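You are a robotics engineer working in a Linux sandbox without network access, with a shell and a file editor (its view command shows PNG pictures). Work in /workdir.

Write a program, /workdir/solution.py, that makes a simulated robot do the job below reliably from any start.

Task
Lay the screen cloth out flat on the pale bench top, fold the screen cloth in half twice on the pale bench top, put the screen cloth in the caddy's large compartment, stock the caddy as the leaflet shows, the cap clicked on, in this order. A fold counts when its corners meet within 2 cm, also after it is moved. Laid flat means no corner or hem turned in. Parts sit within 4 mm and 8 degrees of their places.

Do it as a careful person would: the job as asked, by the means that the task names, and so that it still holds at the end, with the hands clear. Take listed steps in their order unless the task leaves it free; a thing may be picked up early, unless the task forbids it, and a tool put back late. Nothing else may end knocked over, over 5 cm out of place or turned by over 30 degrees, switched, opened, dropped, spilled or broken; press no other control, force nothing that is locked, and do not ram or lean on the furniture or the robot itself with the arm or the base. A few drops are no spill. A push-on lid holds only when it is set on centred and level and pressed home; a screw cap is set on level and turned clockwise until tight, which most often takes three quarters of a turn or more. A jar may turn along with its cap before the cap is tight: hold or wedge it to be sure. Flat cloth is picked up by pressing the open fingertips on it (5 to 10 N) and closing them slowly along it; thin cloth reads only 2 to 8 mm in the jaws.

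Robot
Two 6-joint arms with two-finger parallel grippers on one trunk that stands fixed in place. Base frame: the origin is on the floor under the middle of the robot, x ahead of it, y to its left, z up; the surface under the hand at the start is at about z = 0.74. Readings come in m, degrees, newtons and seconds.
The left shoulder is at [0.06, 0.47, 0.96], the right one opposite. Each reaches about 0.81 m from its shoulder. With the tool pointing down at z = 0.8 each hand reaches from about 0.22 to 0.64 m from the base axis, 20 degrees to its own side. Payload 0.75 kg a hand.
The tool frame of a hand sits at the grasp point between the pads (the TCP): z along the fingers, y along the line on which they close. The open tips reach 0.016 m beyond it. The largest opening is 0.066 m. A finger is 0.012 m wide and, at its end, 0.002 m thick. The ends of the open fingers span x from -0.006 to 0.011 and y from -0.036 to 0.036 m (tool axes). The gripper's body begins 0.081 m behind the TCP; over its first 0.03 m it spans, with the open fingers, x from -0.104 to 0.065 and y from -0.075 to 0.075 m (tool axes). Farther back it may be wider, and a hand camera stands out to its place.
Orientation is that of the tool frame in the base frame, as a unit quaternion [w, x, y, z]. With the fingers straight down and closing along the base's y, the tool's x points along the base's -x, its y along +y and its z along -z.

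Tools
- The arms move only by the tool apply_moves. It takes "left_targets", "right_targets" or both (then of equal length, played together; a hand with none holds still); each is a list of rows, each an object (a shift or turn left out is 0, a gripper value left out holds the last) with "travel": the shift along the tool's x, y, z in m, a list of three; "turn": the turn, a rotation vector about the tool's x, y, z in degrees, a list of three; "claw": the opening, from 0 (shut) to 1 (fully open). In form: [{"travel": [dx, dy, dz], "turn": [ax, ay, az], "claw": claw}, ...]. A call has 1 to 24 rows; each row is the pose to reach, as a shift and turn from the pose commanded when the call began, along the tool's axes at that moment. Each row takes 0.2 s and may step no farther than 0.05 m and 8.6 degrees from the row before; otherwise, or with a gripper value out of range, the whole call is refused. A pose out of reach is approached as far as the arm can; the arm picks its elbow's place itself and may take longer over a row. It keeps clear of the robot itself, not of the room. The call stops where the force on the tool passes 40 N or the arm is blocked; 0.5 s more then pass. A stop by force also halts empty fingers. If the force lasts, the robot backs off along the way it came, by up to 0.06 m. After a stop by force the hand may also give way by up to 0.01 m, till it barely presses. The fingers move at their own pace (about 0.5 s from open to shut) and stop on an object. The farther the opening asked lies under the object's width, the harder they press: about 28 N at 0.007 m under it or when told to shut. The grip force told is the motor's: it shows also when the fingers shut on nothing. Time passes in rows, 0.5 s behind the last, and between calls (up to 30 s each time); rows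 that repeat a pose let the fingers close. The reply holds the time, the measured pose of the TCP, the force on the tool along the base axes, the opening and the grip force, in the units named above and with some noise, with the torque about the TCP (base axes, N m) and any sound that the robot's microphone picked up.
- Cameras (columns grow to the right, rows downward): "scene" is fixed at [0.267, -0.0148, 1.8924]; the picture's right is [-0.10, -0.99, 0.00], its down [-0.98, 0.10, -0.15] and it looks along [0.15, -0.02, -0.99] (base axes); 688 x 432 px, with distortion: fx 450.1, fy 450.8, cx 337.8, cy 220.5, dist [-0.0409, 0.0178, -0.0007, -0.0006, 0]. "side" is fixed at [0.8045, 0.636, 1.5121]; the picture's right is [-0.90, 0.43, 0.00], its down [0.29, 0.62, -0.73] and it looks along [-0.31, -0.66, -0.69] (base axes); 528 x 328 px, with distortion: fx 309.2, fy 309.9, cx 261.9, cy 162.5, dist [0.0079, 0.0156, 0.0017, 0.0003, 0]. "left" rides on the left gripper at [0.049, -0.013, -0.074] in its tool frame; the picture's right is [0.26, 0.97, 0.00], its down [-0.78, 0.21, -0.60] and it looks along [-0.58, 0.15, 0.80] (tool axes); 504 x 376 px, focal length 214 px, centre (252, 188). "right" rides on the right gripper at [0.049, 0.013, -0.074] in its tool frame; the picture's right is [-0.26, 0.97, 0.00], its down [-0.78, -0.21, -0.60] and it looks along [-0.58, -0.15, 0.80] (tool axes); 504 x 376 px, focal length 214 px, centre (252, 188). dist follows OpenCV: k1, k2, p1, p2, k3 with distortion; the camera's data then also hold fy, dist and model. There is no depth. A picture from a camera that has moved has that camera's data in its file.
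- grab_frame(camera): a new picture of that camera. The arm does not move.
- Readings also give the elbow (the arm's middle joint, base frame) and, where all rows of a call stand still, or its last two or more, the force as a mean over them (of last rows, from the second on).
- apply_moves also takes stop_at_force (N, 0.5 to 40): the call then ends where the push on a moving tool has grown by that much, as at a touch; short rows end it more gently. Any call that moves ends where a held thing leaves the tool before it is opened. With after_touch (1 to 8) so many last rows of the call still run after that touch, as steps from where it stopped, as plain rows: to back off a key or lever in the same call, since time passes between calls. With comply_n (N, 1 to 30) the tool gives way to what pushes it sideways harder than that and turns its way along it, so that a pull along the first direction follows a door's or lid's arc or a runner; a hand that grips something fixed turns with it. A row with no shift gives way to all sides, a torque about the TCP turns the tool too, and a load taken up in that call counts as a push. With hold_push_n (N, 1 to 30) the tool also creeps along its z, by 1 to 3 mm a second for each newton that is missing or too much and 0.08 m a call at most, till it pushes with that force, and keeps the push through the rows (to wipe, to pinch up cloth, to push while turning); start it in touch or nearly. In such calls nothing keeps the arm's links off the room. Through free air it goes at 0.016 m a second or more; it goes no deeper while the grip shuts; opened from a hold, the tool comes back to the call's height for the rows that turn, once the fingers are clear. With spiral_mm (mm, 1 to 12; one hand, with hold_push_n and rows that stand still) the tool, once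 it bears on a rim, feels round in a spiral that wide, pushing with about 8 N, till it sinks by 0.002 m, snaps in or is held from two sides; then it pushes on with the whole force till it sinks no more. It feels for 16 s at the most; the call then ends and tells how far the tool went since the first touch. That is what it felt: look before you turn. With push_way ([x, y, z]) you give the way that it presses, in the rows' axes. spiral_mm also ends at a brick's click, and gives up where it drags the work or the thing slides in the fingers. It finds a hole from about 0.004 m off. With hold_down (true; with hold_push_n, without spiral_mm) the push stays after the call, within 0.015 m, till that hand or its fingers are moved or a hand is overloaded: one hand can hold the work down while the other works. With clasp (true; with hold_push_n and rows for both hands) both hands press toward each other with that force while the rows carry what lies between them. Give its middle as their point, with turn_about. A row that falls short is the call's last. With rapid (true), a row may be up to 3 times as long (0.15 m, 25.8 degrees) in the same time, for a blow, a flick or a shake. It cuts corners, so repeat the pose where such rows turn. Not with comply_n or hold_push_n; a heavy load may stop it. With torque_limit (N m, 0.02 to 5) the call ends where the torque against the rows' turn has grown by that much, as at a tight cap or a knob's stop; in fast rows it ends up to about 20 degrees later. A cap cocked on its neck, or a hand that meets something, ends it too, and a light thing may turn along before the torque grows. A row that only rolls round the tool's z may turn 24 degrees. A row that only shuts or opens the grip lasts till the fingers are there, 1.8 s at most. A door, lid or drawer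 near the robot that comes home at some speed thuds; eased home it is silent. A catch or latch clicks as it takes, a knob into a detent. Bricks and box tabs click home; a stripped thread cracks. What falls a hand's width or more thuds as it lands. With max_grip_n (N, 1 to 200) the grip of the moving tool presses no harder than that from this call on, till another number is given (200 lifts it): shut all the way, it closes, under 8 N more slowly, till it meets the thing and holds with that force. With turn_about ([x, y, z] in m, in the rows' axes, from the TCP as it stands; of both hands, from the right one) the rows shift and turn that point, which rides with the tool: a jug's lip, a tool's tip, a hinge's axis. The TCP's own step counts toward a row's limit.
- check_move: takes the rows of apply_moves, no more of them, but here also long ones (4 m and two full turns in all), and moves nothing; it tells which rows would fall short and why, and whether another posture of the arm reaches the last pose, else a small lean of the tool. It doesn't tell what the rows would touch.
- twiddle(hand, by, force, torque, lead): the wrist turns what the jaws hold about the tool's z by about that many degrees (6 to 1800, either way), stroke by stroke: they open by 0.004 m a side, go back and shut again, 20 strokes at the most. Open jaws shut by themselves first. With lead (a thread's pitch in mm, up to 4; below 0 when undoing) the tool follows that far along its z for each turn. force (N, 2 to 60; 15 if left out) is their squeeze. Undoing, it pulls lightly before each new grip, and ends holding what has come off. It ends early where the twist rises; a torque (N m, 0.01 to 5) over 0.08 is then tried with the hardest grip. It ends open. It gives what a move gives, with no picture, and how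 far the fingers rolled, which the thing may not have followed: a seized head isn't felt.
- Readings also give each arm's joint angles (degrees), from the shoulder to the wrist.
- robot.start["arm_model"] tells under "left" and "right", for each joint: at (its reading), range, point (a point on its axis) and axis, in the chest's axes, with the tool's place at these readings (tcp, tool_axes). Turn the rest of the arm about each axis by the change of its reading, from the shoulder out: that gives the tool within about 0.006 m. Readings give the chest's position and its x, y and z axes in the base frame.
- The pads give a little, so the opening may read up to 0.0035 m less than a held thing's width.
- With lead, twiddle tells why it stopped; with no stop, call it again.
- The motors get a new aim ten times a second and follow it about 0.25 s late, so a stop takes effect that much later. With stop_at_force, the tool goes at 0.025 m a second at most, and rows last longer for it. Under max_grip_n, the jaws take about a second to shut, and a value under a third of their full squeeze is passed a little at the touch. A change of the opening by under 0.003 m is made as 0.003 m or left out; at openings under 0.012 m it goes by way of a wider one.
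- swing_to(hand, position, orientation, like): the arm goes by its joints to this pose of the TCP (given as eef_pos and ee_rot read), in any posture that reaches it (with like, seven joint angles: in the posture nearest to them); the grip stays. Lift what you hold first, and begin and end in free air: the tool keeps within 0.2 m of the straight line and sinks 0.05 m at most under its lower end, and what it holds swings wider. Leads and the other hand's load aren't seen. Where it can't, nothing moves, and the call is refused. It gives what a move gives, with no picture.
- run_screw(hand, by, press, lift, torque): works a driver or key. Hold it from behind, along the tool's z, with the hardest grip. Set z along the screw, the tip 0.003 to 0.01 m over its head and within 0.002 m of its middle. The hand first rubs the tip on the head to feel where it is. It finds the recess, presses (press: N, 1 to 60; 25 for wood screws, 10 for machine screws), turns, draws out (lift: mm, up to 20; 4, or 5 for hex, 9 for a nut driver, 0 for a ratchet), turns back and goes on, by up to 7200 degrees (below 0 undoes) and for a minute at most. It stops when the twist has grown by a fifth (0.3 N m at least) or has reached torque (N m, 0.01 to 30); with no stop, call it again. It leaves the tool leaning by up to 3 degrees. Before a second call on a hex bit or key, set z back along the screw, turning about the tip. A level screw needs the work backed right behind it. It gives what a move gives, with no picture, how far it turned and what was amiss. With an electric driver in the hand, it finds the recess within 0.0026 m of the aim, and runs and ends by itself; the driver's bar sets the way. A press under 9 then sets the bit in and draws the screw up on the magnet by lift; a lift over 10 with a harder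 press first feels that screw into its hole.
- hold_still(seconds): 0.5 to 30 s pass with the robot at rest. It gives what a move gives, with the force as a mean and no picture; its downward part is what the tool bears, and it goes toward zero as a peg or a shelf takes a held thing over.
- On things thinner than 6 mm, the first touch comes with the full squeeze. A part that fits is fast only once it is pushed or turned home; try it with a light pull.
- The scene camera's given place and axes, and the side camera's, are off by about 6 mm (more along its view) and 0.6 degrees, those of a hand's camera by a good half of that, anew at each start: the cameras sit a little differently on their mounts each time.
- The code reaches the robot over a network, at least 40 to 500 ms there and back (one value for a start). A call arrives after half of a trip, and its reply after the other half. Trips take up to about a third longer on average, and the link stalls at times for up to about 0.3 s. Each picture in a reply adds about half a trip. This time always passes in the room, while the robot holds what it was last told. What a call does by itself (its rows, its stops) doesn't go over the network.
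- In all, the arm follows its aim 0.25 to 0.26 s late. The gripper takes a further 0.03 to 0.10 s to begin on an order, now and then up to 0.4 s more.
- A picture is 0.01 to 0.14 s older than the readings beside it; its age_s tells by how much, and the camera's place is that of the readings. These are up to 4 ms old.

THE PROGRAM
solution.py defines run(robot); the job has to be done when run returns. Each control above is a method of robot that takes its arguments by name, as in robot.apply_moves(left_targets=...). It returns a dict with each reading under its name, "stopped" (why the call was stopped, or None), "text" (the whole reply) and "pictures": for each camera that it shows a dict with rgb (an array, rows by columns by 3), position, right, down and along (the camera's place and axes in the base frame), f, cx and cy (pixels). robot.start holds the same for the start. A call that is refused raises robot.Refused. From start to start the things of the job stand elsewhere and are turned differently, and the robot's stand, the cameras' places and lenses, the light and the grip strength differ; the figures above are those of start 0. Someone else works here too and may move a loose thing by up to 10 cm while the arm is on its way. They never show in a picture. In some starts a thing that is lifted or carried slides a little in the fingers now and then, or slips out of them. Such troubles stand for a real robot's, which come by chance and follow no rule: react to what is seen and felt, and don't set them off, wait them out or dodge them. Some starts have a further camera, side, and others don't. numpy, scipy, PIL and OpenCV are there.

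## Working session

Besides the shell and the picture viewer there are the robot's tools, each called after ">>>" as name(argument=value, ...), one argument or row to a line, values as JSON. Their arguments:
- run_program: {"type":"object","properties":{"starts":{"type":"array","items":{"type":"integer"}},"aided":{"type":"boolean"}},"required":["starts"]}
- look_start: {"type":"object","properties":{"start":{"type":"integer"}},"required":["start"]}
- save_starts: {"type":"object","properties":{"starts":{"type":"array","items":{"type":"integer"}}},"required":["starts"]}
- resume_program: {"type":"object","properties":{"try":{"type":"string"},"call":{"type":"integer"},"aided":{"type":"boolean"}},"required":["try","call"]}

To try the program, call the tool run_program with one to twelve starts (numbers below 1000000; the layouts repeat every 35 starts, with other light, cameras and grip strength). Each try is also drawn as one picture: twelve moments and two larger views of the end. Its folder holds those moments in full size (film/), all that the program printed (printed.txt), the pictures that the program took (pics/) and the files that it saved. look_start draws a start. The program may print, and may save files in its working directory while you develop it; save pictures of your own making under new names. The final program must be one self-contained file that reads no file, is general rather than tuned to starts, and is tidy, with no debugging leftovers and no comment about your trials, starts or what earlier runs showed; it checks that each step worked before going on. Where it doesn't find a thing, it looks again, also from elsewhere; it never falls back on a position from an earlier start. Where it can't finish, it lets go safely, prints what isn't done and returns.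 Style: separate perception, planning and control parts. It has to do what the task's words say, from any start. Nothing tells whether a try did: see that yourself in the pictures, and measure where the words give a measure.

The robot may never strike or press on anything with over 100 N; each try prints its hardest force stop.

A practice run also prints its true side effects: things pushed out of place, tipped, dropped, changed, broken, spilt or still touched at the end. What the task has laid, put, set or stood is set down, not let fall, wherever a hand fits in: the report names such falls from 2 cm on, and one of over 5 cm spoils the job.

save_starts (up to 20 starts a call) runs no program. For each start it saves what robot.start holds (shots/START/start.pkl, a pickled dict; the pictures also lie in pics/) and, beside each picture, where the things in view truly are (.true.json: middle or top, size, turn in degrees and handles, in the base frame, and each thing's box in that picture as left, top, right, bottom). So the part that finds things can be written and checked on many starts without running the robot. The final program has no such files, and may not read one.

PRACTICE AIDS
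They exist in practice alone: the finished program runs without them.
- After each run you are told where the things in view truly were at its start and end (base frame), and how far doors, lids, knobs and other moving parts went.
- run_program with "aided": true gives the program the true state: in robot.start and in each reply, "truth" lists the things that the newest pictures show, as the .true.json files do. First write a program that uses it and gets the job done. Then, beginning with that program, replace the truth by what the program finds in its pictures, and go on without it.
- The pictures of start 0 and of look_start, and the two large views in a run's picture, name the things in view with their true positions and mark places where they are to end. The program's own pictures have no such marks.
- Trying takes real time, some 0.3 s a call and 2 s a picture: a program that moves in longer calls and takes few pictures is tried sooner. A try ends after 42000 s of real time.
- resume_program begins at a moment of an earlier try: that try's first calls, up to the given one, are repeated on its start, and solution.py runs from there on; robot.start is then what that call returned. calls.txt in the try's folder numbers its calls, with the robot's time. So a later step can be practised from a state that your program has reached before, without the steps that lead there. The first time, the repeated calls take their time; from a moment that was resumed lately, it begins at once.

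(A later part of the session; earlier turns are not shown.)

```bash
cd /workdir/dev; cat t9.py
```

```text
import re
class Enough(Exception): pass
def start_no():
    m=re.search(r'start(\d+)',os.getcwd()); return int(m[1]) if m else None
def peek(rig):
    rig.robot.grab_frame(camera='right'); return tc()*1000
def trace(rig,tag,order,way,sides=('right',),pic=None):
    if pic: shot(rig.look(pic),tag.replace(' ','_')); C=tc()*1000
    else: C=peek(rig)
    tip=np.mean([rig.arms[s].pose.tip for s in sides],0)*1000; b=-direction(way); rt=np.array([b[1],-b[0]]); I=lambda a:np.round(a).astype(int)
    log('TR',tag,'u',I((C[order,:2]-tip[:2])@b),'v',I((C[order,:2]-tip[:2])@rt),'z',I(C[order,2]-740),'tipz %.0f'%(tip[2]-740),'max %.0f'%length(C[:,None]-C[None]).max(),'top %.0f'%(1000*TRUTH['screen cloth']['top_z']-740),'w',[rig.arms[s].width for s in sides])
def first(rig,bench):
    grips,paths,way=needed(plan_first_fold(rig.errors,bench)); key,tw=bar_between(grips,0.035); F=tc()
    r=np.argsort(F[:,:2]@direction(key[3])); f=lambda i:F[i,:2]@direction(key[3]+90); order=sorted(r[:2],key=f)+sorted(r[2:],key=f)   # Lb Lt Rb Rt
    pinch(rig,grips); top=np.r_[key[:2],BENCH_Z+FOLD_HANG+0.045,key[3:]]
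    follow(rig,bar_paths(rig.errors,[key,top],tw)); rig.robot.hold_still(seconds=1); trace(rig,'F1 hang',order,key[3]-90,SIDES)
    for name,steps in (('graze',[(0.24,0.141),(0.19,0.10),(0.09,0.085),(0,0.01)]),('plain',paying_out(FOLD_HANG,0.01,0.015))):
        lay=plan_bar_lay(rig.errors,bench,top,tw,Trail(steps,sheet_shape(key[4],0.15),TOWARDS,(0.31,-0.1)))
        if not lay: log('no lay',name); continue
        follow(rig,lay[0]); way=lay[1]; trace(rig,'F1 '+name,order,way,SIDES)
        if name!='plain': follow(rig,{s:p[::-1] for s,p in lay[0].items()})
    release(rig,SIDES); bench.fold_faces=direction(way); look_at_cloth(rig,bench)
    log('STEP fold it in half',lies_folded(bench.cloth,1),mm(bench.cloth.box())); stage_hook(rig,bench,2)
    return [order[3],order[2],order[0],order[1]]
LAYS=dict(up=[(0.2,0.145,0),(0.119,0.109,0),(0.062,0.071,0),(0,0.01,0)],
          graze=[(0.26,0.145,0),(0.2,0.10,0),(0.09,0.085,0),(0,0.01,0)],
          late=[(0.2,0.145,0),(0.119,0.109,0),(0.062,0.071,0),(0.02,0.03,10),(0,0.012,46)],
          r80=[(0.19,0.135,80),(0.119,0.10,80),(0.062,0.066,70),(0.02,0.036,56),(0,0.012,46)],
          low=[(0.24,0.145,30),(0.19,0.105,30),(0.1,0.03,30),(0,0.012,30)],
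          r45=[(0.19,0.141,45),(0.119,0.109,45),(0.062,0.071,45),(0,0.012,45)])
def lay_path(rig,bench,grip,here,steps,beyond=0.0):
    e=rig.errors['right']; trail=Trail([s[:2] for s in steps],sheet_shape(CLOTH_SIDE/2,steps[1][0]+0.03,0.05),{w:((w+90)/15)**2 for w in range(-100,-69,10)})
    g=Grid(bench.place(0.09,0.78),bench.place(0.28,0.5),0.02); ends=g.xy.reshape(-1,2); O=resampled(np.array(trail.shape),0.03); S=[]
    for w,c in trail.ways.items():
        room=room_at(bench,ends[:,None]+O@rot_z(w)[:2,:2].T).min(1); st=ends-steps[0][0]*direction(w)
        S+=[(k,i,w) for i,k in enumerate(c+(np.maximum(0.015-room,0)/0.008)**2+(np.maximum(lean_to_reach('right',at_height(st,BENCH_Z+0.14))-steps[0][2],0)/25)**2+length(ends-[0.4,-0.3]))]
    for k,i,w in sorted(S)[:250]:
        keys=[trailing(grip,ends[i]-b*direction(w),h,w,r) for b,h,r in steps]; far=trailing(grip,ends[i]+beyond*direction(w),steps[-1][1]-0.003,w,steps[-1][2])
        if not paths_clear({'right':hand_path(e,[far])},bench.solids()): continue
        up=hand_path(e,filled_in([here,[*(0.5*np.array(here[:2])+0.5*np.array(keys[0][:2])),BENCH_Z+0.165,*keys[0][3:5],here[5]*0.5],[*keys[0][:2],BENCH_Z+0.16,*keys[0][3:]],keys[0]])); down=hand_path(e,filled_in(keys))
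        if paths_clear({'right':up},bench.solids()) and paths_clear({'right':down},bench.solids()): return up,down,keys[-1],w
def pin(rig,bench,place):
    e=rig.errors['left']
    for turn in (0,40,-40,80):
        yaw=heading(place-SHOULDER['left'][:2])+turn
        for more in (0,15):
            p=Pinch(place,yaw,level_tilt('left',at_height(place,BENCH_Z-0.005),yaw)+more,0.0)
            if p.possible(e,bench.solids()) and min(arms_apart({'left':q,'right':rig.arms['right'].goal}) for q in (p.above(0),p.hovering(e)))>0.02 and transit({s:a.goal for s,a in rig.arms.items()},{'left':p.hovering(e)},0.25):
                come_down(rig,{'left':p},(0.013,0.009,0.006,0.004)); bear_down(rig,['left'],3.0); log('pinned',mm(place),p.tilt,rig.arms['left'].force.round(),mm(rig.arms['left'].pose.tip-p.above(0).tip)); return True
    log('no pin',mm(place))
def second(rig,bench,order,n):
    e=rig.errors['right']; middle,inward=bench.cloth.side_facing(bench.fold_faces)
    places=[middle+w*inward for w in (0.022,0.049,0.076,0.103)[:3+n%2]]
    last=pinches(e,Spot(places[-1],heading(inward),0),bench.solids())[0]
    grips=[replace(last,place=p,opening=0.035 if i else 0.05) for i,p in enumerate(places)]
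    crease(rig,'right',grips); here=[*last.key(SPINE_LIFT),0]; log('grips',len(grips))
    follow(rig,{'right':hand_path(e,filled_in([here,[*last.key(0.16),0]]))}); here=[*last.key(0.16),0]; rig.robot.hold_still(seconds=1); trace(rig,'F2 hang',order,wrap(last.yaw,180)-90)
    for name,steps in LAYS.items():
        P=lay_path(rig,bench,last,here,steps,0.03*(name=='r45'))
        if not P: log('no lay',name); continue
        up,down,here,way=P; follow(rig,{'right':up+[up[-1]]*3}); trace(rig,'F2 pre_'+name,order,way)
        follow(rig,{'right':down}); trace(rig,'F2 '+name,order,way,pic='right'); log('at',mm(here[:2]),way)
    b=-direction(way); at=np.array(here[:2]); roll=abs(here[5]); hand=rig.arms['right'].goal
    if pin(rig,bench,at+0.082*b):
        trace(rig,'F2 pinned',order,way)
        for k in (1,2):
            rig.move('right',hand.shifted(np.r_[-0.011*k*b,0]),speed=0.03); trace(rig,'F2 braked%d'%k,order,way); log('force',rig.arms['right'].force.round(),mm(rig.arms['right'].pose.tip-hand.tip))
        at=rig.arms['right'].pose.tip[:2]; rig.move('right',hand.shifted(np.r_[at-hand.tip[:2],0]),speed=0.03)
        lift_off(rig,['left']); rig.stow('left')
    slip_out(rig,'right'); bench.fold_faces=-b; look_at_cloth(rig,bench); layers(bench,order)
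    log('STEP fold it in half again',lies_folded(bench.cloth,2),mm(bench.cloth.box())); checkpoint(rig,'st3_%d'%(rig.robot.n+1),faces=bench.fold_faces,order=order)
    return last,at,roll
def carry(rig,bench,order,n,last,at,roll):
    e=rig.errors['right']; m,b=bench.cloth.side_facing(bench.fold_faces); way=heading(-b); apex=at-b*((at-m)@b); apex=apex-b*bench.cloth.depth(apex)[0]
    r=np.radians(roll); pose=lambda back,h,w:hand_path(e,[trailing(last,apex+(back+w/2*np.cos(r))*b,h+w/2*np.sin(r),way,roll)])[0]
    W=0.05; D=0.024; L=lambda w:D-w*np.cos(r)
    rig.travel({'right':pose(L(W),0.15,W)},openings={'right':W}); rig.move('right',pose(L(W)-0.005,0.02,W)); rig.play({'right':[pose(L(W)-0.005,h,W) for h in (0.012,0.007,0.004,0.003,0.003)]})
    trace(rig,'CA down',order,way,pic='right'); log('tip off',mm(rig.arms['right'].pose.tip-rig.arms['right'].goal.tip))
    pinned=(n//2)%2 and pin(rig,bench,apex+0.1*b)
    ws=np.linspace(W,0,11)[1:]; rig.play({'right':[pose(L(w),0.003+0.004*(w<0.012),w) for w in ws]+[pose(D,0.007,0)]*2},{'right':ws}); trace(rig,'CA shut',order,way,pic='right')
    if pinned: lift_off(rig,['left']); rig.stow('left')
    box=bench.compartment(); off=float(np.clip((apex-m)@direction(way+90),-0.04,0.04))
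    keys=[trailing(last,apex+D*b,0.007,way,roll),trailing(last,apex-0.0*b,0.05,way,45)]
    keys+=[trailing(last,box.place((off,a)),h,box.yaw-90,q) for a,h,q in ((0.11,0.06,45),(-0.03,0.055,45),(-0.062,0.02,32))]
    path=hand_path(e,filled_in(keys)); log('carry clear',paths_clear({'right':path},bench.solids()),'pinned',pinned)
    follow(rig,{'right':path}); way=box.yaw-90; trace(rig,'CA in',order,way,pic='right')
    slip_out(rig,'right'); bench.fold_faces=direction(way); look_at_cloth(rig,bench); layers(bench,order); log('STEP put it in the caddy',lies_in_caddy(bench),mm(bench.cloth.box()))
_spread=spread_once
def spread_once(rig,*a):
    if rig.reply['t']>820: raise Enough()
    return _spread(rig,*a)
_handle=handle
def handle(rig,*a):
    if rig.reply['t']>1030: raise Enough()
    return _handle(rig,*a)
def experiments(rig,bench,n):
    order=first(rig,bench); carry(rig,bench,order,n,*second(rig,bench,order,n))
def run(robot):
    rig=begin(robot)
    try:
        bench=find_bench(rig,get_ready(rig)); checkpoint(rig,'ready'); n=int(1e4*abs(robot.start['left_eef_pos'][1]+robot.start['right_eef_pos'][0])) if start_no() is None else start_no(); log('variant',n%4,os.getcwd())
        for part in PARTS: search(rig,bench,part)
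        look_at_cloth(rig,bench); lay_flat(rig,bench); log('STEP lay the cloth out flat',lies_flat(bench.cloth),mm(bench.cloth.box())); stage_hook(rig,bench,1)
        experiments(rig,bench,n); stock_caddy(rig,bench); log('ALL STOCKED')
    except Exception: log(traceback.format_exc())
    log('real',time.time()-T0)
```

```bash
cd /workdir; for n in 4 7 10 14; do echo "== $n"; grep -h ' TR \|LAYERS\|STEP\|variant\|grips\|pinned\|no lay\|no pin\|force\|tip off' runs/054_start$n/log.txt | cut -c1-200; done
```

```text
== 4
[44 t105] variant 0 /workdir/runs/054_start4
[271 t611] STEP lay the cloth out flat True [295.8, 296.1]
[283 t640] TR F1 hang u [-2 20 13 15] v [-143 -140  144  149] z [42 50 49 45] tipz 175 max 292 top 190 w [0.0027, 0.0023]
[285 t648] TR F1 graze u [130 126 125 132] v [-145 -144  150  147] z [ 6 17 14 17] tipz 10 max 295 top 24 w [0.0027, 0.0023]
[288 t657] TR F1 plain u [132 129 123 128] v [-144 -143  152  150] z [ 4 14 13 15] tipz 10 max 296 top 24 w [0.0027, 0.0023]
[295 t668] STEP fold it in half True [149.5, 297.1]
[311 t704] grips 3
[314 t706] TR F2 hang u [-32 -21   4   9] v [35 13 23 23] z [29 24 18 23] tipz 160 max 44 top 183 w [0.0034]
[316 t710] TR F2 pre_up u [-31 -19   6  11] v [36 13 23 22] z [13  7  2  7] tipz 144 max 45 top 167 w [0.0034]
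[318 t713] TR F2 up u [111 111 131 125] v [53 19 28 26] z [ 4  1 20 27] tipz 10 max 38 top 45 w [0.0038]
[320 t718] TR F2 pre_graze u [-27 -11  12  17] v [39 10 27 25] z [15 19  5 11] tipz 146 max 46 top 168 w [0.0034]
[322 t721] TR F2 graze u [113 113 132 127] v [54 17 28 26] z [ 1  1 17 24] tipz 11 max 39 top 46 w [0.0038]
[324 t725] TR F2 pre_late u [-34 -13   7  12] v [35  4 23 21] z [13 17  1  7] tipz 143 max 48 top 166 w [0.0034]
[326 t729] TR F2 late u [121 119 139 131] v [54 13 24 22] z [ 1  1 16 23] tipz 11 max 41 top 31 w [0.0034]
[328 t734] TR F2 pre_r80 u [-20  12  35  38] v [13 -2 32 28] z [ 3 12  5 20] tipz 133 max 62 top 144 w [0.0034]
[330 t738] TR F2 r80 u [123 121 142 130] v [49 12 23 23] z [ 1  1 18 20] tipz 12 max 37 top 26 w [0.0034]
[332 t742] TR F2 pre_low u [-35   4  27  31] v [25 -1 24 22] z [12 18  1 13] tipz 144 max 66 top 163 w [0.0034]
[334 t745] TR F2 low u [117 109 140 131] v [45  2 17 18] z [10  6 22 23] tipz 12 max 44 top 30 w [0.0034]
[336 t750] TR F2 pre_r45 u [-25  15  33  34] v [20  4 26 23] z [ 6 25  1 14] tipz 140 max 60 top 154 w [0.0034]
[338 t752] TR F2 r45 u [120 114 139 129] v [58 12 22 20] z [ 5  4 26 26] tipz 12 max 46 top 26 w [0.0034]
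[342 t763] pinned [394.0, -70.0] 14.0 [-4.  6.  5.] [2.5, -3.5, 3.6]
[343 t763] TR F2 pinned u [120 115 135 125] v [59 13 25 21] z [ 5  4 27 26] tipz 11 max 46 top 27 w [0.0034]
[345 t764] TR F2 braked1 u [124 120 142 130] v [60 14 25 22] z [ 3  4 26 26] tipz 13 max 46 top 27 w [0.0034]
[345 t764] force [ 4.  4. -4.] [-4.2, -7.0, 0.6]
[347 t766] TR F2 braked2 u [127 123 144 132] v [59 12 23 21] z [ 2  3 26 26] tipz 13 max 47 top 27 w [0.0034]
[347 t766] force [ 4.  6. -3.] [-5.9, -14.1, 1.4]
[357 t785] LAYERS u [131 132 151 141] v [71 26 39 37] z [ 3  3 26 25] max 45 top 0.768 share 0.95 [153.2, 163.4]
[357 t785] STEP fold it in half again False [153.2, 163.4]
[362 t798] TR CA down u [132 133 152 142] v [72 27 40 38] z [ 3  3 26 25] tipz 20 max 45 top 28 w [0.0505]
[362 t798] tip off [-0.1, -0.3, -0.5]
[364 t802] TR CA shut u [113 111 133 124] v [68 22 34 32] z [ 4  3 25 26] tipz 8 max 46 top 26 w [0.0034]
[364 t802] carry clear True pinned 0
[366 t806] TR CA in u [121 138 138 126] v [56 27 26 27] z [ 5  5 22 25] tipz 21 max 39 top 38 w [0.0034]
[371 t815] LAYERS u [143 162 162 151] v [64 35 34 35] z [ 5  5 22 26] max 39 top 0.778 share 0.96 [158.8, 160.0]
[371 t815] STEP put it in the caddy False [158.8, 160.0]
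== 7
[44 t95] variant 3 /workdir/runs/054_start7
[342 t710] STEP lay the cloth out flat True [294.4, 297.4]
[354 t733] TR F1 hang u [-12   4   1  10] v [-148 -151  145  142] z [44 42 44 44] tipz 174 max 296 top 190 w [0.0022, 0.0028]
[356 t740] TR F1 graze u [122 126 118 125] v [-146 -149  151  147] z [1 2 7 5] tipz 14 max 300 top 29 w [0.0022, 0.0028]
[359 t749] TR F1 plain u [121 124 125 129] v [-149 -151  148  145] z [1 2 6 5] tipz 8 max 299 top 23 w [0.0022, 0.0028]
[366 t758] STEP fold it in half True [151.2, 299.2]
[386 t797] grips 4
[389 t799] TR F2 hang u [-18 -12   0   5] v [16 11 19 20] z [51 42 38 40] tipz 162 max 26 top 191 w [0.0034]
[391 t803] TR F2 pre_up u [-15  -9   2   7] v [15 10 18 19] z [28 20 17 19] tipz 141 max 24 top 170 w [0.0034]
[393 t805] TR F2 up u [ 88  96 109 109] v [30 28 45 49] z [1 1 7 8] tipz 13 max 29 top 42 w [0.0034]
[395 t809] TR F2 pre_graze u [-4 -2  5 10] v [12  7 21 23] z [33 28 25 27] tipz 148 max 20 top 176 w [0.0034]
[397 t812] TR F2 graze u [ 93  99 106 105] v [26 25 46 51] z [1 1 4 4] tipz 11 max 28 top 40 w [0.0034]
[399 t816] TR F2 pre_late u [-2  4  8  7] v [ 5 -4 19 22] z [26 23 18 21] tipz 141 max 26 top 170 w [0.0034]
[401 t819] TR F2 late u [106 112 113 111] v [12 11 37 41] z [1 1 2 1] tipz 12 max 30 top 36 w [0.0034]
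[403 t824] TR F2 pre_r80 u [16 20 21 20] v [ 3 -1 26 28] z [23 22 30 38] tipz 134 max 33 top 143 w [0.0034]
[405 t827] TR F2 r80 u [111 117 116 112] v [19 23 35 39] z [1 1 2 2] tipz 11 max 20 top 35 w [0.0034]
[407 t830] TR F2 pre_low u [13 15 25 34] v [ 5  1 18 23] z [29 25 26 32] tipz 146 max 30 top 174 w [0.0031]
[409 t833] TR F2 low u [ 98 112 116 115] v [37 30 35 36] z [1 1 4 5] tipz 13 max 18 top 41 w [0.0034]
[411 t837] TR F2 pre_r45 u [22 23 32 38] v [12 13 25 27] z [23 24 27 32] tipz 141 max 24 top 165 w [0.0031]
[413 t839] TR F2 r45 u [111 114 119 117] v [23 29 30 29] z [1 1 5 7] tipz 12 max 11 top 35 w [0.0031]
[417 t848] pinned [400.0, -26.0] 19.0 [-4.  5.  6.] [-1.6, 2.0, 5.0]
[418 t848] TR F2 pinned u [111 114 118 117] v [23 29 30 28] z [ 1  1  7 14] tipz 12 max 15 top 35 w [0.0031]
[420 t850] TR F2 braked1 u [112 115 119 119] v [25 31 32 31] z [ 1  1  7 13] tipz 13 max 15 top 35 w [0.0031]
[420 t850] force [ 4.  6. -5.] [-5.0, -4.1, 1.0]
[422 t851] TR F2 braked2 u [112 115 120 119] v [26 32 33 30] z [ 1  1  6 14] tipz 13 max 15 top 35 w [0.0031]
[422 t851] force [ 5.  7. -3.] [-7.2, -14.1, 0.6]
[432 t868] LAYERS u [143 147 153 152] v [15 21 19 19] z [1 1 5 6] max 12 top 0.776 share 0.77 [128.0, 151.7]
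[432 t868] STEP fold it in half again False [128.0, 151.7]
[438 t881] TR CA down u [143 148 153 153] v [3 8 7 7] z [1 1 5 6] tipz 21 max 12 top 36 w [0.0501]
[438 t881] tip off [-0.6, -0.7, 0.2]
[442 t890] pinned [408.2, -52.4] 12.0 [-6.  9.  5.] [1.4, 1.2, 4.6]
[444 t893] TR CA shut u [120 125 131 129] v [1 6 6 5] z [1 1 6 8] tipz 8 max 12 top 33 w [0.0039]
[448 t901] carry clear True pinned True
[450 t904] TR CA in u [128 133 135 129] v [22 31 31 32] z [ 7  5 11 11] tipz 21 max 12 top 40 w [0.0039]
[455 t912] LAYERS u [153 159 161 155] v [28 37 37 38] z [ 7  5 12 11] max 12 top 0.777 share 0.83 [138.0, 160.0]
[455 t912] STEP put it in the caddy False [138.0, 160.0]
== 10
[44 t107] variant 2 /workdir/runs/054_start10
[329 t770] STEP lay the cloth out flat True [297.8, 300.7]
[341 t796] TR F1 hang u [-17   3   3  14] v [-149 -153  144  141] z [52 47 41 45] tipz 176 max 298 top 194 w [0.0027, 0.0027]
[343 t803] TR F1 graze u [135 137 130 133] v [-146 -149  152  147] z [1 3 1 1] tipz 9 max 301 top 25 w [0.0027, 0.0027]
[346 t813] TR F1 plain u [132 136 130 133] v [-148 -149  151  147] z [1 4 2 2] tipz 11 max 300 top 25 w [0.0027, 0.0027]
[353 t824] STEP fold it in half True [148.1, 299.2]
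[369 t860] grips 3
[372 t862] TR F2 hang u [-22  -9   5  14] v [48 41 32 47] z [40 21 23 33] tipz 161 max 37 top 189 w [0.0031]
[374 t867] TR F2 pre_up u [-18  -6   7  17] v [49 41 32 46] z [22  3  5 16] tipz 144 max 36 top 172 w [0.0031]
[376 t870] TR F2 up u [ 94 125 128 123] v [58 51 42 50] z [5 1 3 6] tipz 11 max 38 top 47 w [0.0031]
[378 t874] TR F2 pre_graze u [-5  3 10 19] v [50 44 35 48] z [23  3  6 17] tipz 144 max 27 top 170 w [0.0031]
[380 t878] TR F2 graze u [ 92 125 126 121] v [59 52 45 54] z [10  2  6 10] tipz 13 max 37 top 46 w [0.0031]
[382 t882] TR F2 pre_late u [-8 -4  8 14] v [50 44 37 51] z [20  1  4 14] tipz 141 max 26 top 168 w [0.0031]
[384 t886] TR F2 late u [102 135 134 125] v [57 47 41 51] z [10  2  7 11] tipz 10 max 36 top 33 w [0.0031]
[386 t891] TR F2 pre_r80 u [12 37 50 44] v [19 32 32 47] z [ 5  1  9 25] tipz 133 max 47 top 140 w [0.0031]
[388 t895] TR F2 r80 u [120 140 138 123] v [44 36 32 52] z [1 1 5 7] tipz 13 max 25 top 33 w [0.0031]
[390 t898] TR F2 pre_low u [-13  -2  21  18] v [31 31 32 50] z [17  1  4 21] tipz 145 max 37 top 167 w [0.0031]
[392 t902] TR F2 low u [117 134 138 123] v [43 38 34 53] z [1 2 8 8] tipz 13 max 24 top 36 w [0.0031]
[394 t907] TR F2 pre_r45 u [-12   6  17  20] v [21 35 33 52] z [11  1  1 20] tipz 140 max 45 top 159 w [0.0031]
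[396 t910] TR F2 r45 u [119 137 140 122] v [46 42 35 54] z [1 2 7 9] tipz 14 max 26 top 33 w [0.0031]
[400 t920] pinned [402.0, -74.0] 16.0 [-6.  9.  4.] [4.0, -5.0, 2.7]
[401 t920] TR F2 pinned u [118 135 138 121] v [47 42 34 52] z [ 1  4  9 11] tipz 14 max 25 top 33 w [0.0031]
[403 t922] TR F2 braked1 u [122 140 141 124] v [49 44 37 55] z [ 3  7 11 13] tipz 14 max 25 top 34 w [0.0031]
[403 t922] force [ 4.  6. -3.] [-3.3, -7.0, 1.7]
[405 t924] TR F2 braked2 u [123 141 142 124] v [49 44 38 57] z [ 4  7 11 13] tipz 13 max 26 top 34 w [0.0031]
[405 t924] force [ 4.  7. -2.] [-6.3, -14.2, 1.0]
[415 t943] LAYERS u [131 149 153 130] v [81 81 76 90] z [ 1  2  7 10] max 27 top 0.77 share 0.83 [131.7, 163.0]
[415 t943] STEP fold it in half again False [131.7, 163.0]
[420 t956] TR CA down u [133 151 154 131] v [81 80 76 90] z [ 1  2  7 10] tipz 21 max 27 top 30 w [0.05]
[420 t956] tip off [2.2, -1.3, -0.1]
[424 t967] pinned [375.4, -104.4] 20.0 [-4.  8.  4.] [4.1, -5.1, 2.8]
[426 t970] TR CA shut u [110 128 132 110] v [82 80 76 90] z [ 1  2  7 10] tipz 6 max 26 top 29 w [0.0031]
[430 t979] carry clear True pinned True
[432 t983] TR CA in u [124 136 137 118] v [74 78 75 88] z [ 5  8 12 12] tipz 21 max 23 top 34 w [0.0027]
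[437 t992] LAYERS u [149 161 162 144] v [54 57 54 69] z [ 5  8 12 12] max 24 top 0.772 share 0.92 [151.3, 159.2]
[437 t992] STEP put it in the caddy False [151.3, 159.2]
== 14
[44 t94] variant 2 /workdir/runs/054_start14
[297 t642] STEP lay the cloth out flat True [294.7, 295.0]
[309 t664] TR F1 hang u [-17   6  -1  13] v [-144 -146  148  136] z [43 45 42 43] tipz 175 max 294 top 190 w [0.0028, 0.0028]
[311 t670] TR F1 graze u [123 130 128 129] v [-149 -148  148  135] z [ 1 12  4 19] tipz 12 max 297 top 27 w [0.0032, 0.0028]
[314 t679] TR F1 plain u [122 129 126 130] v [-149 -148  149  137] z [ 1 12  3 17] tipz 11 max 298 top 25 w [0.0028, 0.0028]
[321 t688] STEP fold it in half True [146.7, 299.0]
[337 t719] grips 3
[340 t721] TR F2 hang u [-29 -14   1  28] v [57 56 51 57] z [38 23 24 32] tipz 161 max 57 top 176 w [0.0038]
[342 t725] TR F2 pre_up u [-31 -17  -5  22] v [57 55 50 57] z [23  7  8 15] tipz 145 max 54 top 160 w [0.0038]
[344 t727] TR F2 up u [118 130 133 128] v [66 61 59 69] z [ 1  1  1 17] tipz 10 max 20 top 30 w [0.0038]
[346 t731] TR F2 pre_graze u [-34 -18  -1  25] v [60 59 53 59] z [20  8  8 16] tipz 144 max 59 top 159 w [0.0038]
[348 t734] TR F2 graze u [116 125 130 126] v [70 68 65 70] z [ 1  1  1 19] tipz 12 max 21 top 29 w [0.0038]
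[350 t738] TR F2 pre_late u [-43 -30 -22   6] v [55 59 52 60] z [21 10 11 14] tipz 144 max 50 top 159 w [0.0038]
[352 t741] TR F2 late u [126 133 135 126] v [66 64 60 67] z [ 1  1  2 21] tipz 11 max 22 top 25 w [0.0038]
[354 t746] TR F2 pre_r80 u [-2  4 14 25] v [19 30 31 62] z [ 1  1  1 20] tipz 135 max 54 top 139 w [0.0032]
[356 t749] TR F2 r80 u [119 135 137 119] v [35 60 62 79] z [ 1  1  2 17] tipz 12 max 47 top 35 w [0.0032]
[358 t752] TR F2 pre_low u [-17 -13  -5  13] v [23 35 41 65] z [22  5  8 21] tipz 145 max 52 top 158 w [0.0032]
[360 t755] TR F2 low u [113 134 135 124] v [36 58 63 73] z [ 1  1  2 19] tipz 12 max 43 top 33 w [0.0032]
[362 t760] TR F2 pre_r45 u [-11  -8  -5  12] v [20 35 38 62] z [15  1  3 17] tipz 140 max 48 top 151 w [0.0032]
[364 t762] TR F2 r45 u [107 132 134 123] v [44 62 65 73] z [ 1  1  2 20] tipz 10 max 38 top 31 w [0.0032]
[368 t771] pinned [404.0, -56.0] 12.0 [-4.  7.  6.] [1.7, -0.1, 2.9]
[369 t771] TR F2 pinned u [107 132 134 122] v [44 62 64 73] z [ 1  1  2 20] tipz 10 max 38 top 39 w [0.0032]
[371 t772] TR F2 braked1 u [110 131 132 120] v [48 67 70 77] z [ 1  1  2 21] tipz 12 max 37 top 37 w [0.0032]
[371 t772] force [ 5.  7. -5.] [-5.3, -4.8, -0.2]
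[373 t773] TR F2 braked2 u [111 132 133 122] v [46 65 68 75] z [ 1  1  2 22] tipz 13 max 37 top 37 w [0.0032]
[373 t773] force [ 4.  7. -5.] [-6.9, -13.2, 1.5]
[383 t791] LAYERS u [130 152 155 144] v [37 54 55 65] z [ 1  1  2 21] max 37 top 0.767 share 0.97 [144.9, 152.2]
[383 t791] STEP fold it in half again True [144.9, 152.2]
[388 t803] TR CA down u [129 152 154 144] v [28 45 47 56] z [ 1  1  2 21] tipz 20 max 37 top 27 w [0.05]
[388 t803] tip off [0.4, -0.9, -0.3]
[392 t812] pinned [410.1, -65.1] 29.0 [-4.  7.  4.] [5.2, -4.3, 2.5]
[394 t815] TR CA shut u [105 128 129 118] v [27 44 46 56] z [ 1  1  2 21] tipz 9 max 37 top 31 w [0.0038]
[398 t822] carry clear True pinned True
[400 t826] TR CA in u [129 129 130 118] v [54 59 60 70] z [ 5  6  7 24] tipz 21 max 28 top 38 w [0.0035]
[405 t835] LAYERS u [155 155 157 144] v [57 62 63 74] z [ 5  6  7 24] max 28 top 0.77 share 0.97 [145.1, 153.3]
[405 t835] STEP put it in the caddy False [145.1, 153.3]
```

```bash
cd /workdir; for n in 17 19 24 3 22; do echo "== $n"; grep -h ' TR \|LAYERS\|STEP\|variant\|grips\|pinned\|no lay\|no pin\|force\|tip off' runs/054_start$n/log.txt | cut -c1-200; done; tail -12 runs/054_start3/log.txt | cut -c1-200;  tail -12 runs/054_start22/log.txt | cut -c1-200
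```

```text
== 17
[44 t96] variant 1 /workdir/runs/054_start17
[441 t929] STEP lay the cloth out flat True [294.5, 297.3]
[453 t952] TR F1 hang u [ -4  10 -19   3] v [-140 -140  149  152] z [41 45 62 46] tipz 174 max 292 top 187 w [0.0028, 0.0025]
[455 t959] TR F1 graze u [131 131 110 134] v [-139 -141  157  152] z [ 1 11  6  2] tipz 10 max 299 top 22 w [0.0028, 0.0025]
[458 t967] TR F1 plain u [128 129 113 133] v [-141 -141  156  152] z [ 2 12  5  2] tipz 12 max 298 top 25 w [0.0028, 0.0025]
[465 t982] STEP fold it in half True [148.7, 299.4]
[485 t1021] grips 4
[488 t1022] TR F2 hang u [ 4 10 21 29] v [35 18 23 32] z [31 22 23 35] tipz 161 max 26 top 179 w [0.0031]
[490 t1026] TR F2 pre_up u [ 0  6 15 24] v [35 19 24 32] z [13  4  4 16] tipz 144 max 25 top 161 w [0.0031]
[492 t1029] TR F2 up u [117 128 129 120] v [38 24 35 40] z [ 1  1  7 15] tipz 11 max 23 top 32 w [0.0031]
[494 t1033] TR F2 pre_graze u [ 0 11 19 28] v [41 23 34 38] z [15  6  8 19] tipz 145 max 28 top 161 w [0.0031]
[496 t1036] TR F2 graze u [115 130 128 122] v [37 23 41 43] z [ 1  1  3 12] tipz 11 max 24 top 34 w [0.0031]
[498 t1040] TR F2 pre_late u [-2 14 18 24] v [45 29 39 41] z [18  9 10 21] tipz 146 max 26 top 162 w [0.0031]
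[500 t1043] TR F2 late u [123 135 133 126] v [31 17 30 34] z [ 1  1  6 15] tipz 11 max 24 top 31 w [0.0031]
[502 t1048] TR F2 pre_r80 u [31 40 46 49] v [32 22 33 35] z [ 4  1  5 23] tipz 133 max 27 top 137 w [0.0031]
[504 t1051] TR F2 r80 u [128 135 133 120] v [34 23 37 42] z [ 1  2  5 14] tipz 13 max 27 top 27 w [0.0031]
[506 t1054] TR F2 pre_low u [23 31 38 41] v [31 16 26 30] z [ 8  2  5 19] tipz 140 max 24 top 155 w [0.0028]
[508 t1058] TR F2 low u [122 133 132 119] v [39 28 40 44] z [ 1  1  5 15] tipz 13 max 25 top 27 w [0.0031]
[510 t1062] TR F2 pre_r45 u [24 39 45 46] v [32 16 24 30] z [ 9  5  7 24] tipz 141 max 27 top 153 w [0.0028]
[512 t1064] TR F2 r45 u [122 135 134 122] v [50 31 38 38] z [ 1  1  7 17] tipz 11 max 23 top 28 w [0.0028]
[516 t1073] pinned [400.0, -20.0] 19.0 [-4.  6.  5.] [0.1, 2.9, 2.6]
[517 t1073] TR F2 pinned u [122 135 134 120] v [50 32 38 37] z [ 1  1  9 19] tipz 11 max 24 top 28 w [0.0028]
[519 t1075] TR F2 braked1 u [124 137 137 123] v [53 35 41 40] z [ 1  1  8 19] tipz 13 max 23 top 27 w [0.0028]
[519 t1075] force [ 4.  6. -5.] [-3.7, -6.7, 0.5]
[521 t1076] TR F2 braked2 u [125 138 138 126] v [52 33 40 39] z [ 1  1  6 18] tipz 12 max 23 top 27 w [0.0028]
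[521 t1076] force [ 4.  6. -4.] [-5.4, -16.7, 0.1]
[531 t1094] LAYERS u [143 155 156 144] v [78 59 66 66] z [ 1  1  6 17] max 23 top 0.768 share 1.02 [151.7, 156.0]
[531 t1094] STEP fold it in half again False [151.7, 156.0]
[536 t1105] TR CA down u [142 154 155 143] v [43 24 31 31] z [ 1  1  6 17] tipz 20 max 23 top 28 w [0.0499]
[536 t1105] tip off [0.5, -1.2, -0.2]
[538 t1109] TR CA shut u [123 134 136 125] v [39 20 27 28] z [ 1  1  6 17] tipz 10 max 22 top 27 w [0.0025]
[538 t1109] carry clear True pinned 0
[540 t1112] TR CA in u [124 133 133 122] v [59 43 48 46] z [ 5  6 11 22] tipz 21 max 21 top 31 w [0.0025]
[545 t1121] LAYERS u [152 157 158 148] v [63 46 51 51] z [ 5  6 11 22] max 21 top 0.771 share 1.01 [151.5, 154.0]
[545 t1121] STEP put it in the caddy False [151.5, 154.0]
== 19
[44 t94] variant 3 /workdir/runs/054_start19
[435 t929] STEP lay the cloth out flat True [294.1, 299.2]
[447 t951] TR F1 hang u [-15   2  -7   6] v [-147 -147  148  145] z [48 48 43 41] tipz 176 max 296 top 192 w [0.0029, 0.0022]
[449 t957] TR F1 graze u [126 130 122 130] v [-146 -146  152  149] z [1 2 1 5] tipz 11 max 298 top 26 w [0.003, 0.0022]
[452 t966] TR F1 plain u [127 130 122 128] v [-144 -145  154  151] z [1 2 1 4] tipz 10 max 299 top 25 w [0.0029, 0.0023]
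[459 t975] STEP fold it in half True [153.6, 297.1]
[479 t1013] grips 4
[482 t1014] TR F2 hang u [-11  -8  -2   1] v [29 27 29 33] z [53 37 34 40] tipz 159 max 21 top 190 w [0.0036]
[484 t1018] TR F2 pre_up u [-9 -5  1  6] v [29 27 29 33] z [37 22 18 24] tipz 143 max 21 top 174 w [0.0036]
[486 t1021] TR F2 up u [ 66 106 112 110] v [18 33 41 43] z [1 1 3 4] tipz 11 max 51 top 44 w [0.004]
[488 t1024] TR F2 pre_graze u [-19   1   8   8] v [24 29 32 35] z [50 19 19 23] tipz 142 max 42 top 172 w [0.0035]
[490 t1027] TR F2 graze u [ 68 106 107 106] v [27 43 49 50] z [1 2 3 5] tipz 11 max 45 top 42 w [0.0037]
[492 t1031] TR F2 pre_late u [-19   0   8   7] v [18 28 30 34] z [48 17 18 22] tipz 141 max 42 top 171 w [0.0035]
[494 t1034] TR F2 late u [ 72 112 112 109] v [25 40 42 45] z [1 2 4 5] tipz 10 max 44 top 35 w [0.0035]
[496 t1039] TR F2 pre_r80 u [ 0 15 38 36] v [-5 24 31 33] z [40 21 27 38] tipz 132 max 54 top 144 w [0.0035]
[498 t1042] TR F2 r80 u [ 71 111 113 109] v [-7 37 40 43] z [1 1 3 2] tipz 12 max 63 top 35 w [0.0036]
[500 t1045] TR F2 pre_low u [-15  -2  20  21] v [-7 24 32 32] z [59 24 27 32] tipz 145 max 61 top 173 w [0.0035]
[502 t1048] TR F2 low u [ 66 109 113 109] v [ 0 38 41 46] z [1 1 2 2] tipz 12 max 63 top 40 w [0.0036]
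[504 t1052] TR F2 pre_r45 u [-11   5  25  25] v [-8 24 34 35] z [53 20 24 30] tipz 138 max 62 top 162 w [0.0035]
[506 t1054] TR F2 r45 u [ 71 113 116 112] v [ 4 36 38 41] z [1 1 3 2] tipz 12 max 56 top 36 w [0.0036]
[510 t1064] pinned [404.0, -120.0] 43.0 [-4.  7.  4.] [4.1, -6.1, 4.5]
[511 t1064] TR F2 pinned u [ 66 106 109 105] v [ 6 40 42 44] z [1 1 2 3] tipz 12 max 56 top 36 w [0.0036]
[513 t1065] TR F2 braked1 u [ 73 114 116 113] v [ 8 42 43 45] z [1 1 3 3] tipz 12 max 55 top 36 w [0.0036]
[513 t1065] force [ 6.  3. -4.] [-2.7, -8.6, 0.2]
[515 t1066] TR F2 braked2 u [ 73 115 117 113] v [ 6 39 41 43] z [1 1 3 3] tipz 12 max 56 top 36 w [0.0036]
[515 t1066] force [ 5.  4. -4.] [-3.2, -17.2, 0.4]
[525 t1083] LAYERS u [103 151 154 152] v [ 4 24 25 28] z [1 1 2 3] max 55 top 0.771 share 0.87 [141.0, 150.5]
[525 t1083] STEP fold it in half again False [141.0, 150.5]
[531 t1097] TR CA down u [102 150 153 151] v [-16   4   6   8] z [1 1 2 3] tipz 20 max 55 top 31 w [0.0496]
[531 t1097] tip off [-1.0, -1.0, -0.7]
[531 t1097] no pin [422.1, -152.9]
[533 t1100] TR CA shut u [ 78 126 128 124] v [-17   3   6   9] z [1 1 3 2] tipz 7 max 55 top 28 w [0.0043]
[533 t1100] carry clear True pinned None
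[535 t1104] TR CA in u [121 128 129 125] v [16 20 21 23] z [5 6 8 8] tipz 20 max 10 top 38 w [0.004]
[540 t1113] LAYERS u [143 150 151 147] v [35 40 42 43] z [5 6 8 8] max 11 top 0.775 share 0.82 [138.6, 156.5]
[540 t1113] STEP put it in the caddy False [138.6, 156.5]
== 24
[44 t110] variant 0 /workdir/runs/054_start24
[228 t532] STEP lay the cloth out flat True [296.8, 298.8]
[240 t558] TR F1 hang u [-4 13 -5  0] v [-147 -145  145  150] z [47 49 40 42] tipz 177 max 296 top 195 w [0.0021, 0.0029]
[242 t565] TR F1 graze u [135 138 137 139] v [-149 -142  148  153] z [ 1 13  1  2] tipz 10 max 302 top 27 w [0.0021, 0.0029]
[245 t575] TR F1 plain u [139 139 135 139] v [-148 -141  150  153] z [ 1 12  1  3] tipz 10 max 301 top 26 w [0.0021, 0.0029]
[252 t587] STEP fold it in half True [152.7, 300.0]
[268 t625] grips 3
[271 t627] TR F2 hang u [-15  -6   9  27] v [72 64 63 46] z [50 44 17 28] tipz 160 max 54 top 187 w [0.0031]
[273 t632] TR F2 pre_up u [-16  -2  22  32] v [73 64 56 40] z [33 26  4 11] tipz 143 max 62 top 169 w [0.0031]
[275 t635] TR F2 up u [ 92 102 134 126] v [66 53 52 44] z [ 1  1  1 14] tipz 14 max 44 top 42 w [0.0034]
[277 t640] TR F2 pre_graze u [-15 -14   3  29] v [70 58 63 46] z [31 28  4 11] tipz 143 max 54 top 169 w [0.0031]
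[279 t643] TR F2 graze u [ 92 101 131 124] v [70 55 55 48] z [ 1  1  1 15] tipz 14 max 42 top 40 w [0.0034]
[281 t648] TR F2 pre_late u [-19 -16  13  32] v [68 54 62 45] z [43 40 15 24] tipz 155 max 59 top 181 w [0.0031]
[283 t652] TR F2 late u [ 98  97 140 131] v [69 43 52 44] z [ 1  1  1 13] tipz 12 max 45 top 29 w [0.0031]
[285 t658] TR F2 pre_r80 u [-22  -1   4  44] v [12 42 52 48] z [13 39  6 21] tipz 133 max 76 top 140 w [0.0029]
[287 t661] TR F2 r80 u [101  89 137 128] v [12 47 54 45] z [ 1  1  1 16] tipz 13 max 55 top 32 w [0.0031]
[289 t665] TR F2 pre_low u [-16  -5   8  33] v [23 40 56 49] z [27 41  6 18] tipz 146 max 56 top 167 w [0.0029]
[291 t669] TR F2 low u [ 99  94 138 128] v [15 37 49 46] z [ 1  1  1 18] tipz 12 max 52 top 34 w [0.0034]
[293 t674] TR F2 pre_r45 u [-6 -1 10 36] v [15 39 55 46] z [19 35  3 14] tipz 139 max 52 top 156 w [0.0029]
[295 t677] TR F2 r45 u [ 98  90 136 130] v [16 39 51 40] z [ 1  1  1 17] tipz 14 max 52 top 32 w [0.0031]
[299 t688] pinned [392.0, -118.0] 39.0 [-4.  8.  4.] [4.5, -5.0, 5.6]
[300 t688] TR F2 pinned u [ 94  86 131 125] v [19 42 54 43] z [ 1  1  1 17] tipz 14 max 51 top 32 w [0.0031]
[302 t690] TR F2 braked1 u [102  94 138 131] v [22 45 57 47] z [ 1  1  1 17] tipz 13 max 50 top 32 w [0.0031]
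[302 t690] force [ 4.  3. -3.] [-2.0, -8.5, 1.0]
[304 t692] TR F2 braked2 u [104  97 140 133] v [21 43 57 47] z [ 0  1  1 17] tipz 13 max 51 top 32 w [0.0031]
[304 t692] force [ 4.  5. -4.] [-3.1, -16.9, 0.9]
[314 t712] LAYERS u [124 114 154 150] v [34 56 75 63] z [ 1  1  1 18] max 51 top 0.771 share 0.99 [144.0, 162.7]
[314 t712] STEP fold it in half again False [144.0, 162.7]
[319 t726] TR CA down u [124 114 154 150] v [34 56 75 64] z [ 1  1  1 18] tipz 20 max 51 top 31 w [0.0499]
[319 t726] tip off [-0.0, -0.5, -1.0]
[321 t730] TR CA shut u [101  92 131 129] v [32 55 73 62] z [ 1  1  1 18] tipz 8 max 51 top 27 w [0.0042]
[321 t730] carry clear True pinned 0
[323 t734] TR CA in u [105 111 140 131] v [54 65 69 65] z [ 5  5  5 18] tipz 19 max 38 top 35 w [0.0039]
[328 t744] LAYERS u [124 129 158 150] v [64 75 82 76] z [ 5  5  5 19] max 38 top 0.774 share 1.01 [142.3, 166.4]
[328 t744] STEP put it in the caddy False [142.3, 166.4]
== 3
[44 t95] variant 3 /workdir/runs/054_start3
[341 t733] STEP lay the cloth out flat True [297.0, 297.0]
[353 t757] TR F1 hang u [-14   7 -15  18] v [-144 -139  143  146] z [44 44 48 50] tipz 175 max 291 top 190 w [0.0027, 0.0029]
[355 t763] TR F1 graze u [132 131 126 125] v [-144 -138  150  149] z [ 1 18  1 20] tipz 9 max 294 top 24 w [0.0027, 0.0029]
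[358 t771] TR F1 plain u [128 128 130 127] v [-147 -141  147  146] z [ 1 18  1 19] tipz 10 max 294 top 24 w [0.0027, 0.0029]
[365 t781] STEP fold it in half True [150.5, 300.0]
    crease(rig,'right',grips); here=[*last.key(SPINE_LIFT),0]; log('grips',len(grips))
    check_hold(rig, [side], FOUR_LAYERS)
== 22
[44 t98] variant 2 /workdir/runs/054_start22
[296 t656] STEP lay the cloth out flat True [295.1, 296.4]
[308 t678] TR F1 hang u [ 0  9  9 13] v [-149 -146  141  145] z [43 46 46 45] tipz 174 max 295 top 190 w [0.0029, 0.0022]
[310 t685] TR F1 graze u [129 128 129 132] v [-148 -145  145  146] z [ 6 16  6 10] tipz 10 max 294 top 24 w [0.0029, 0.0022]
[313 t695] TR F1 plain u [129 128 128 131] v [-150 -147  144  146] z [ 5 13  6 10] tipz 10 max 296 top 25 w [0.0029, 0.0022]
[320 t707] STEP fold it in half True [153.0, 297.0]
    crease(rig,'right',grips); here=[*last.key(SPINE_LIFT),0]; log('grips',len(grips))
    check_hold(rig, [side], FOUR_LAYERS)
                                                     ~~~~~~^^^^^^^^^^^^^^^^^^^
  File "solution.py", line 3350, in second
    crease(rig,'right',grips); here=[*last.key(SPINE_LIFT),0]; log('grips',len(grips))
    ~~~~~~^^^^^^^^^^^^^^^^^^^
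  File "solution.py", line 2431, in crease
    check_hold(rig, [side], FOUR_LAYERS)
    ~~~~~~~~~~^^^^^^^^^^^^^^^^^^^^^^^^^^
  File "solution.py", line 2380, in check_hold
    raise Mishap("the fingers have not caught the cloth")
<run_path>.Mishap: the fingers have not caught the cloth

[385 t824] real 1616.8184912204742
                                                     ~~~~~~^^^^^^^^^^^^^^^^^^^
  File "solution.py", line 3350, in second
    crease(rig,'right',grips); here=[*last.key(SPINE_LIFT),0]; log('grips',len(grips))
    ~~~~~~^^^^^^^^^^^^^^^^^^^
  File "solution.py", line 2431, in crease
    check_hold(rig, [side], FOUR_LAYERS)
    ~~~~~~~~~~^^^^^^^^^^^^^^^^^^^^^^^^^^
  File "solution.py", line 2380, in check_hold
    raise Mishap("the fingers have not caught the cloth")
<run_path>.Mishap: the fingers have not caught the cloth

[336 t740] real 1446.9974012374878
```

```bash
cd /workdir/dev; cat z.py; ls ../runs/054_start4 | head -80; cat ../src/34_plan_folds.py
```

```text
# z.py cols file... : c*.pkl -> zoomed top view round the cloth with true corners; jpg as is
from a23 import *
from PIL import Image
import os
def zoomed(f,half=float(os.environ.get("H",0.17))):
    cell=half/189
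    b,V,d=loadc(f); m=b.cloth.middle; g=Grid(m-half,m+half,cell)
    im=np.clip(cv2.remap(V.rgb.astype(np.float32),g.pixels(V,BENCH_Z+0.005),None,cv2.INTER_CUBIC),0,255).astype(np.uint8)
    for k,c in enumerate(d['truth'].get('screen cloth',{}).get('own_corners',[])):
        p=tuple(int(v) for v in g.index(np.array(c))[::-1]); cv2.circle(im,p,3,(255,0,0),1); cv2.putText(im,str(k),(p[0]+4,p[1]-4+10*(k%2)),0,.4,(255,0,0),1)
    return im
cols=int(sys.argv[1]); ims=[]
for pat in sys.argv[2:]:
    for f in sorted(glob.glob('/workdir/runs/'+pat)):
        im=zoomed(f) if f.endswith('.pkl') else np.array(Image.open(f).convert('RGB'))
        s=min(376/im.shape[0],504/im.shape[1]); im=cv2.resize(im,None,fx=s,fy=s,interpolation=cv2.INTER_AREA)
        cv2.putText(im,'/'.join(f.split('/')[-2:])[:-4],(3,12),0,.42,(0,0,255),1); ims.append(im)
rows=[]
for i in range(0,len(ims),cols):
    rows.append(np.hstack([np.pad(x,((0,378-x.shape[0]),(0,2),(0,0))) for x in ims[i:i+cols]]))
W=max(r.shape[1] for r in rows); os.makedirs('/workdir/view',exist_ok=True)
Image.fromarray(np.vstack([np.pad(r,((0,0),(0,W-r.shape[1]),(0,0))) for r in rows])).save('/workdir/view/a.png')
c119_f0.pkl
c131_f1.pkl
c146_f2.pkl
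c170_f3.pkl
c186_f4.pkl
c208_f5.pkl
c228_f6.pkl
c247_f7.pkl
c259_f8.pkl
c271_f9.pkl
c295_f10.pkl
c357_f11.pkl
c371_f12.pkl
calls.txt
film
film.png
k055_held.pkl
k057_held.pkl
k059_held.pkl
k078_held.pkl
k080_held.pkl
k082_held.pkl
k102_held.pkl
k105_held.pkl
k107_held.pkl
k379_held.pkl
k381_held.pkl
k383_held.pkl
k402_held.pkl
k404_held.pkl
k406_held.pkl
k436_held.pkl
k438_held.pkl
k440_held.pkl
k457_held.pkl
k461_held.pkl
k464_held.pkl
k471_held.pkl
k474_held.pkl
log.txt
pics
printed.txt
ready.pkl
s055_held.jpg
s057_held.jpg
s059_held.jpg
s078_held.jpg
s080_held.jpg
s082_held.jpg
s102_held.jpg
s105_held.jpg
s107_held.jpg
s119_f0_top.jpg
s131_f1_top.jpg
s146_f2_top.jpg
s170_f3_top.jpg
s186_f4_top.jpg
s208_f5_top.jpg
s228_f6_top.jpg
s247_f7_top.jpg
s259_f8_top.jpg
s271_f9_top.jpg
s295_f10_top.jpg
s318_F2_up.jpg
s322_F2_graze.jpg
s326_F2_late.jpg
s330_F2_r80.jpg
s334_F2_low.jpg
s338_F2_r45.jpg
s357_f11_top.jpg
s362_CA_down.jpg
s364_CA_shut.jpg
s366_CA_in.jpg
s371_f12_top.jpg
s379_held.jpg
s381_held.jpg
s383_held.jpg
s402_held.jpg
s404_held.jpg
s404_socket.jpg


# ======================================================================================
# Planning: folding the cloth and taking it to the caddy
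#
# For each fold the cloth is lifted by the line on which it is to fold, so that the
# halves hang side by side, and is laid down trailing. The half that comes to lie
# underneath ends a little short, so the line is set off towards the other half.
# ======================================================================================

TUNE.update(b1=0.0, b2=0.0, drag=0.015, o1=0.04, roll=62, last=0.036)
FOLD_HANG = 0.129                 # how far the cloth hangs below the fingertips when it is held by a fold
SPINE_LIFT = 0.02


def plan_first_fold(errors, bench):
    """Pinches at the two ends of a middle line of the flat cloth, paths that lay it down doubled, and their heading."""
    frame, solids, options = bench.cloth.frame(), bench.solids(), []
    middles = (frame + np.roll(frame, 1, 0)) / 2
    for ends in middles[[[0, 2], [2, 0], [1, 3], [3, 1]]]:
        along = unit(ends[1] - ends[0])
        upper = direction(heading(along) + 90)
        spots = [Spot(end + 0.014 * way + TUNE['b1'] * upper, heading(along), 0, TUNE['o1']) for end, way in zip(ends, (along, -along))]
        options += itertools.islice(pinch_pairs(errors, spots, solids), 4)
    for grips in sorted(options, key=lambda grips: sum(grip.cost for grip in grips.values())):
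        key, twists = bar_between(grips, 0.035)
        top = np.r_[key[:2], BENCH_Z + FOLD_HANG + 0.045, key[3:]]
        rising = bar_paths(errors, [key, top], twists)
        trail = Trail(paying_out(FOLD_HANG, 0.01, TUNE['drag']), sheet_shape(key[4], 0.15), TOWARDS, (0.31, -0.1))
        if paths_clear(rising, solids) and (lay := plan_bar_lay(errors, bench, top, twists, trail)):
            return grips, {side: rising[side] + lay[0][side] for side in SIDES}, lay[1]
    return None


def trailing(grip, place, height, way, roll):
    """The key for a hand that draws the cloth by its spine towards the heading way, rolled to point back along it."""
    yaw = grip.yaw + wrap(way + 90 - grip.yaw, 180)
    return [*place, BENCH_Z + height, yaw, grip.tilt * (roll == 0), roll * np.sign(wrap(way - yaw))]


def plan_spine_lay(errors, bench, grip):
    """Paths that lay the cloth, held by its spine, on the bench with the spine towards the caddy; and their heading.
    The hand rolls till the spine is nearly level: the layers of a spine that is laid down upright end out of line."""
    steps = paying_out(FOLD_HANG, TUNE['last'], TUNE['drag'])
    trail = Trail(steps, sheet_shape(CLOTH_SIDE / 2, steps[0][0], 0.15), {way: ((way + 90) / 20) ** 2 for way in range(-100, -59, 10)},
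                  (bench.corner[0] + 0.17, -0.2))
    top = [*grip.key(FOLD_HANG + 0.03), 0]
    for _, end, way in trail.sites(bench, [errors.side])[:30]:
        keys = [trailing(grip, end - back * direction(way), height, way, share * TUNE['roll'])
                for (back, height), share in zip(steps, (0, 0.25, 0.7, 1))]
        paths = {errors.side: hand_path(errors, filled_in([[*grip.key(SPINE_LIFT), 0], top, [*keys[0][:2], top[2], *keys[0][3:]], *keys]))}
        if paths_clear(paths, bench.solids()):
            log('spine lay', mm(grip.place), round(grip.yaw), grip.tilt, mm(end), way)  #D
            return paths, way
    return None


def plan_second_fold(errors, bench):
    """Grips from the middle of the first fold inwards, paths that lay the cloth down from the last, and their heading."""
    middle, inward = bench.cloth.side_facing(bench.fold_faces)
    upper = direction(wrap(heading(inward), 180) + 90)
    places = [middle + way * inward + TUNE['b2'] * upper for way in (0.022, 0.049, 0.076)]
    for last in pinches(errors, Spot(places[-1], heading(inward), 0), bench.solids()):
        grips = [replace(last, place=places[0], opening=0.05), replace(last, place=places[1]), last]
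        if grips[0].possible(errors, bench.solids()) and (lay := plan_spine_lay(errors, bench, last)):
            return grips, *lay
    return None


def plan_carry(errors, bench):
    """A grip on the middle of the spine, and paths that draw the folded cloth over the caddy's wall into the compartment.
    The cloth never hangs free on the way, so its layers stay as they lie."""
    middle, inward = bench.cloth.side_facing(bench.fold_faces)
    box = bench.compartment()
    for grip in pinches(errors, Spot(middle + 0.025 * inward, heading(inward) + 90, 0, FULL_OPENING), bench.solids()):
        keys = [[*grip.key(SPINE_LIFT), 0], trailing(grip, grip.place - 0.03 * inward, 0.055, heading(-inward), 30)]
        keys += [trailing(grip, box.place((0, across)), height, box.yaw - 90, roll)
                 for across, height, roll in ((0.11, 0.065, 50), (-0.03, 0.06, 52), (-0.062, 0.044, 52))]
        paths = {errors.side: hand_path(errors, filled_in(keys))}
        if paths_clear(paths, bench.solids()):
            return grip.dipping(heading(-inward), 4), paths
    return None
```

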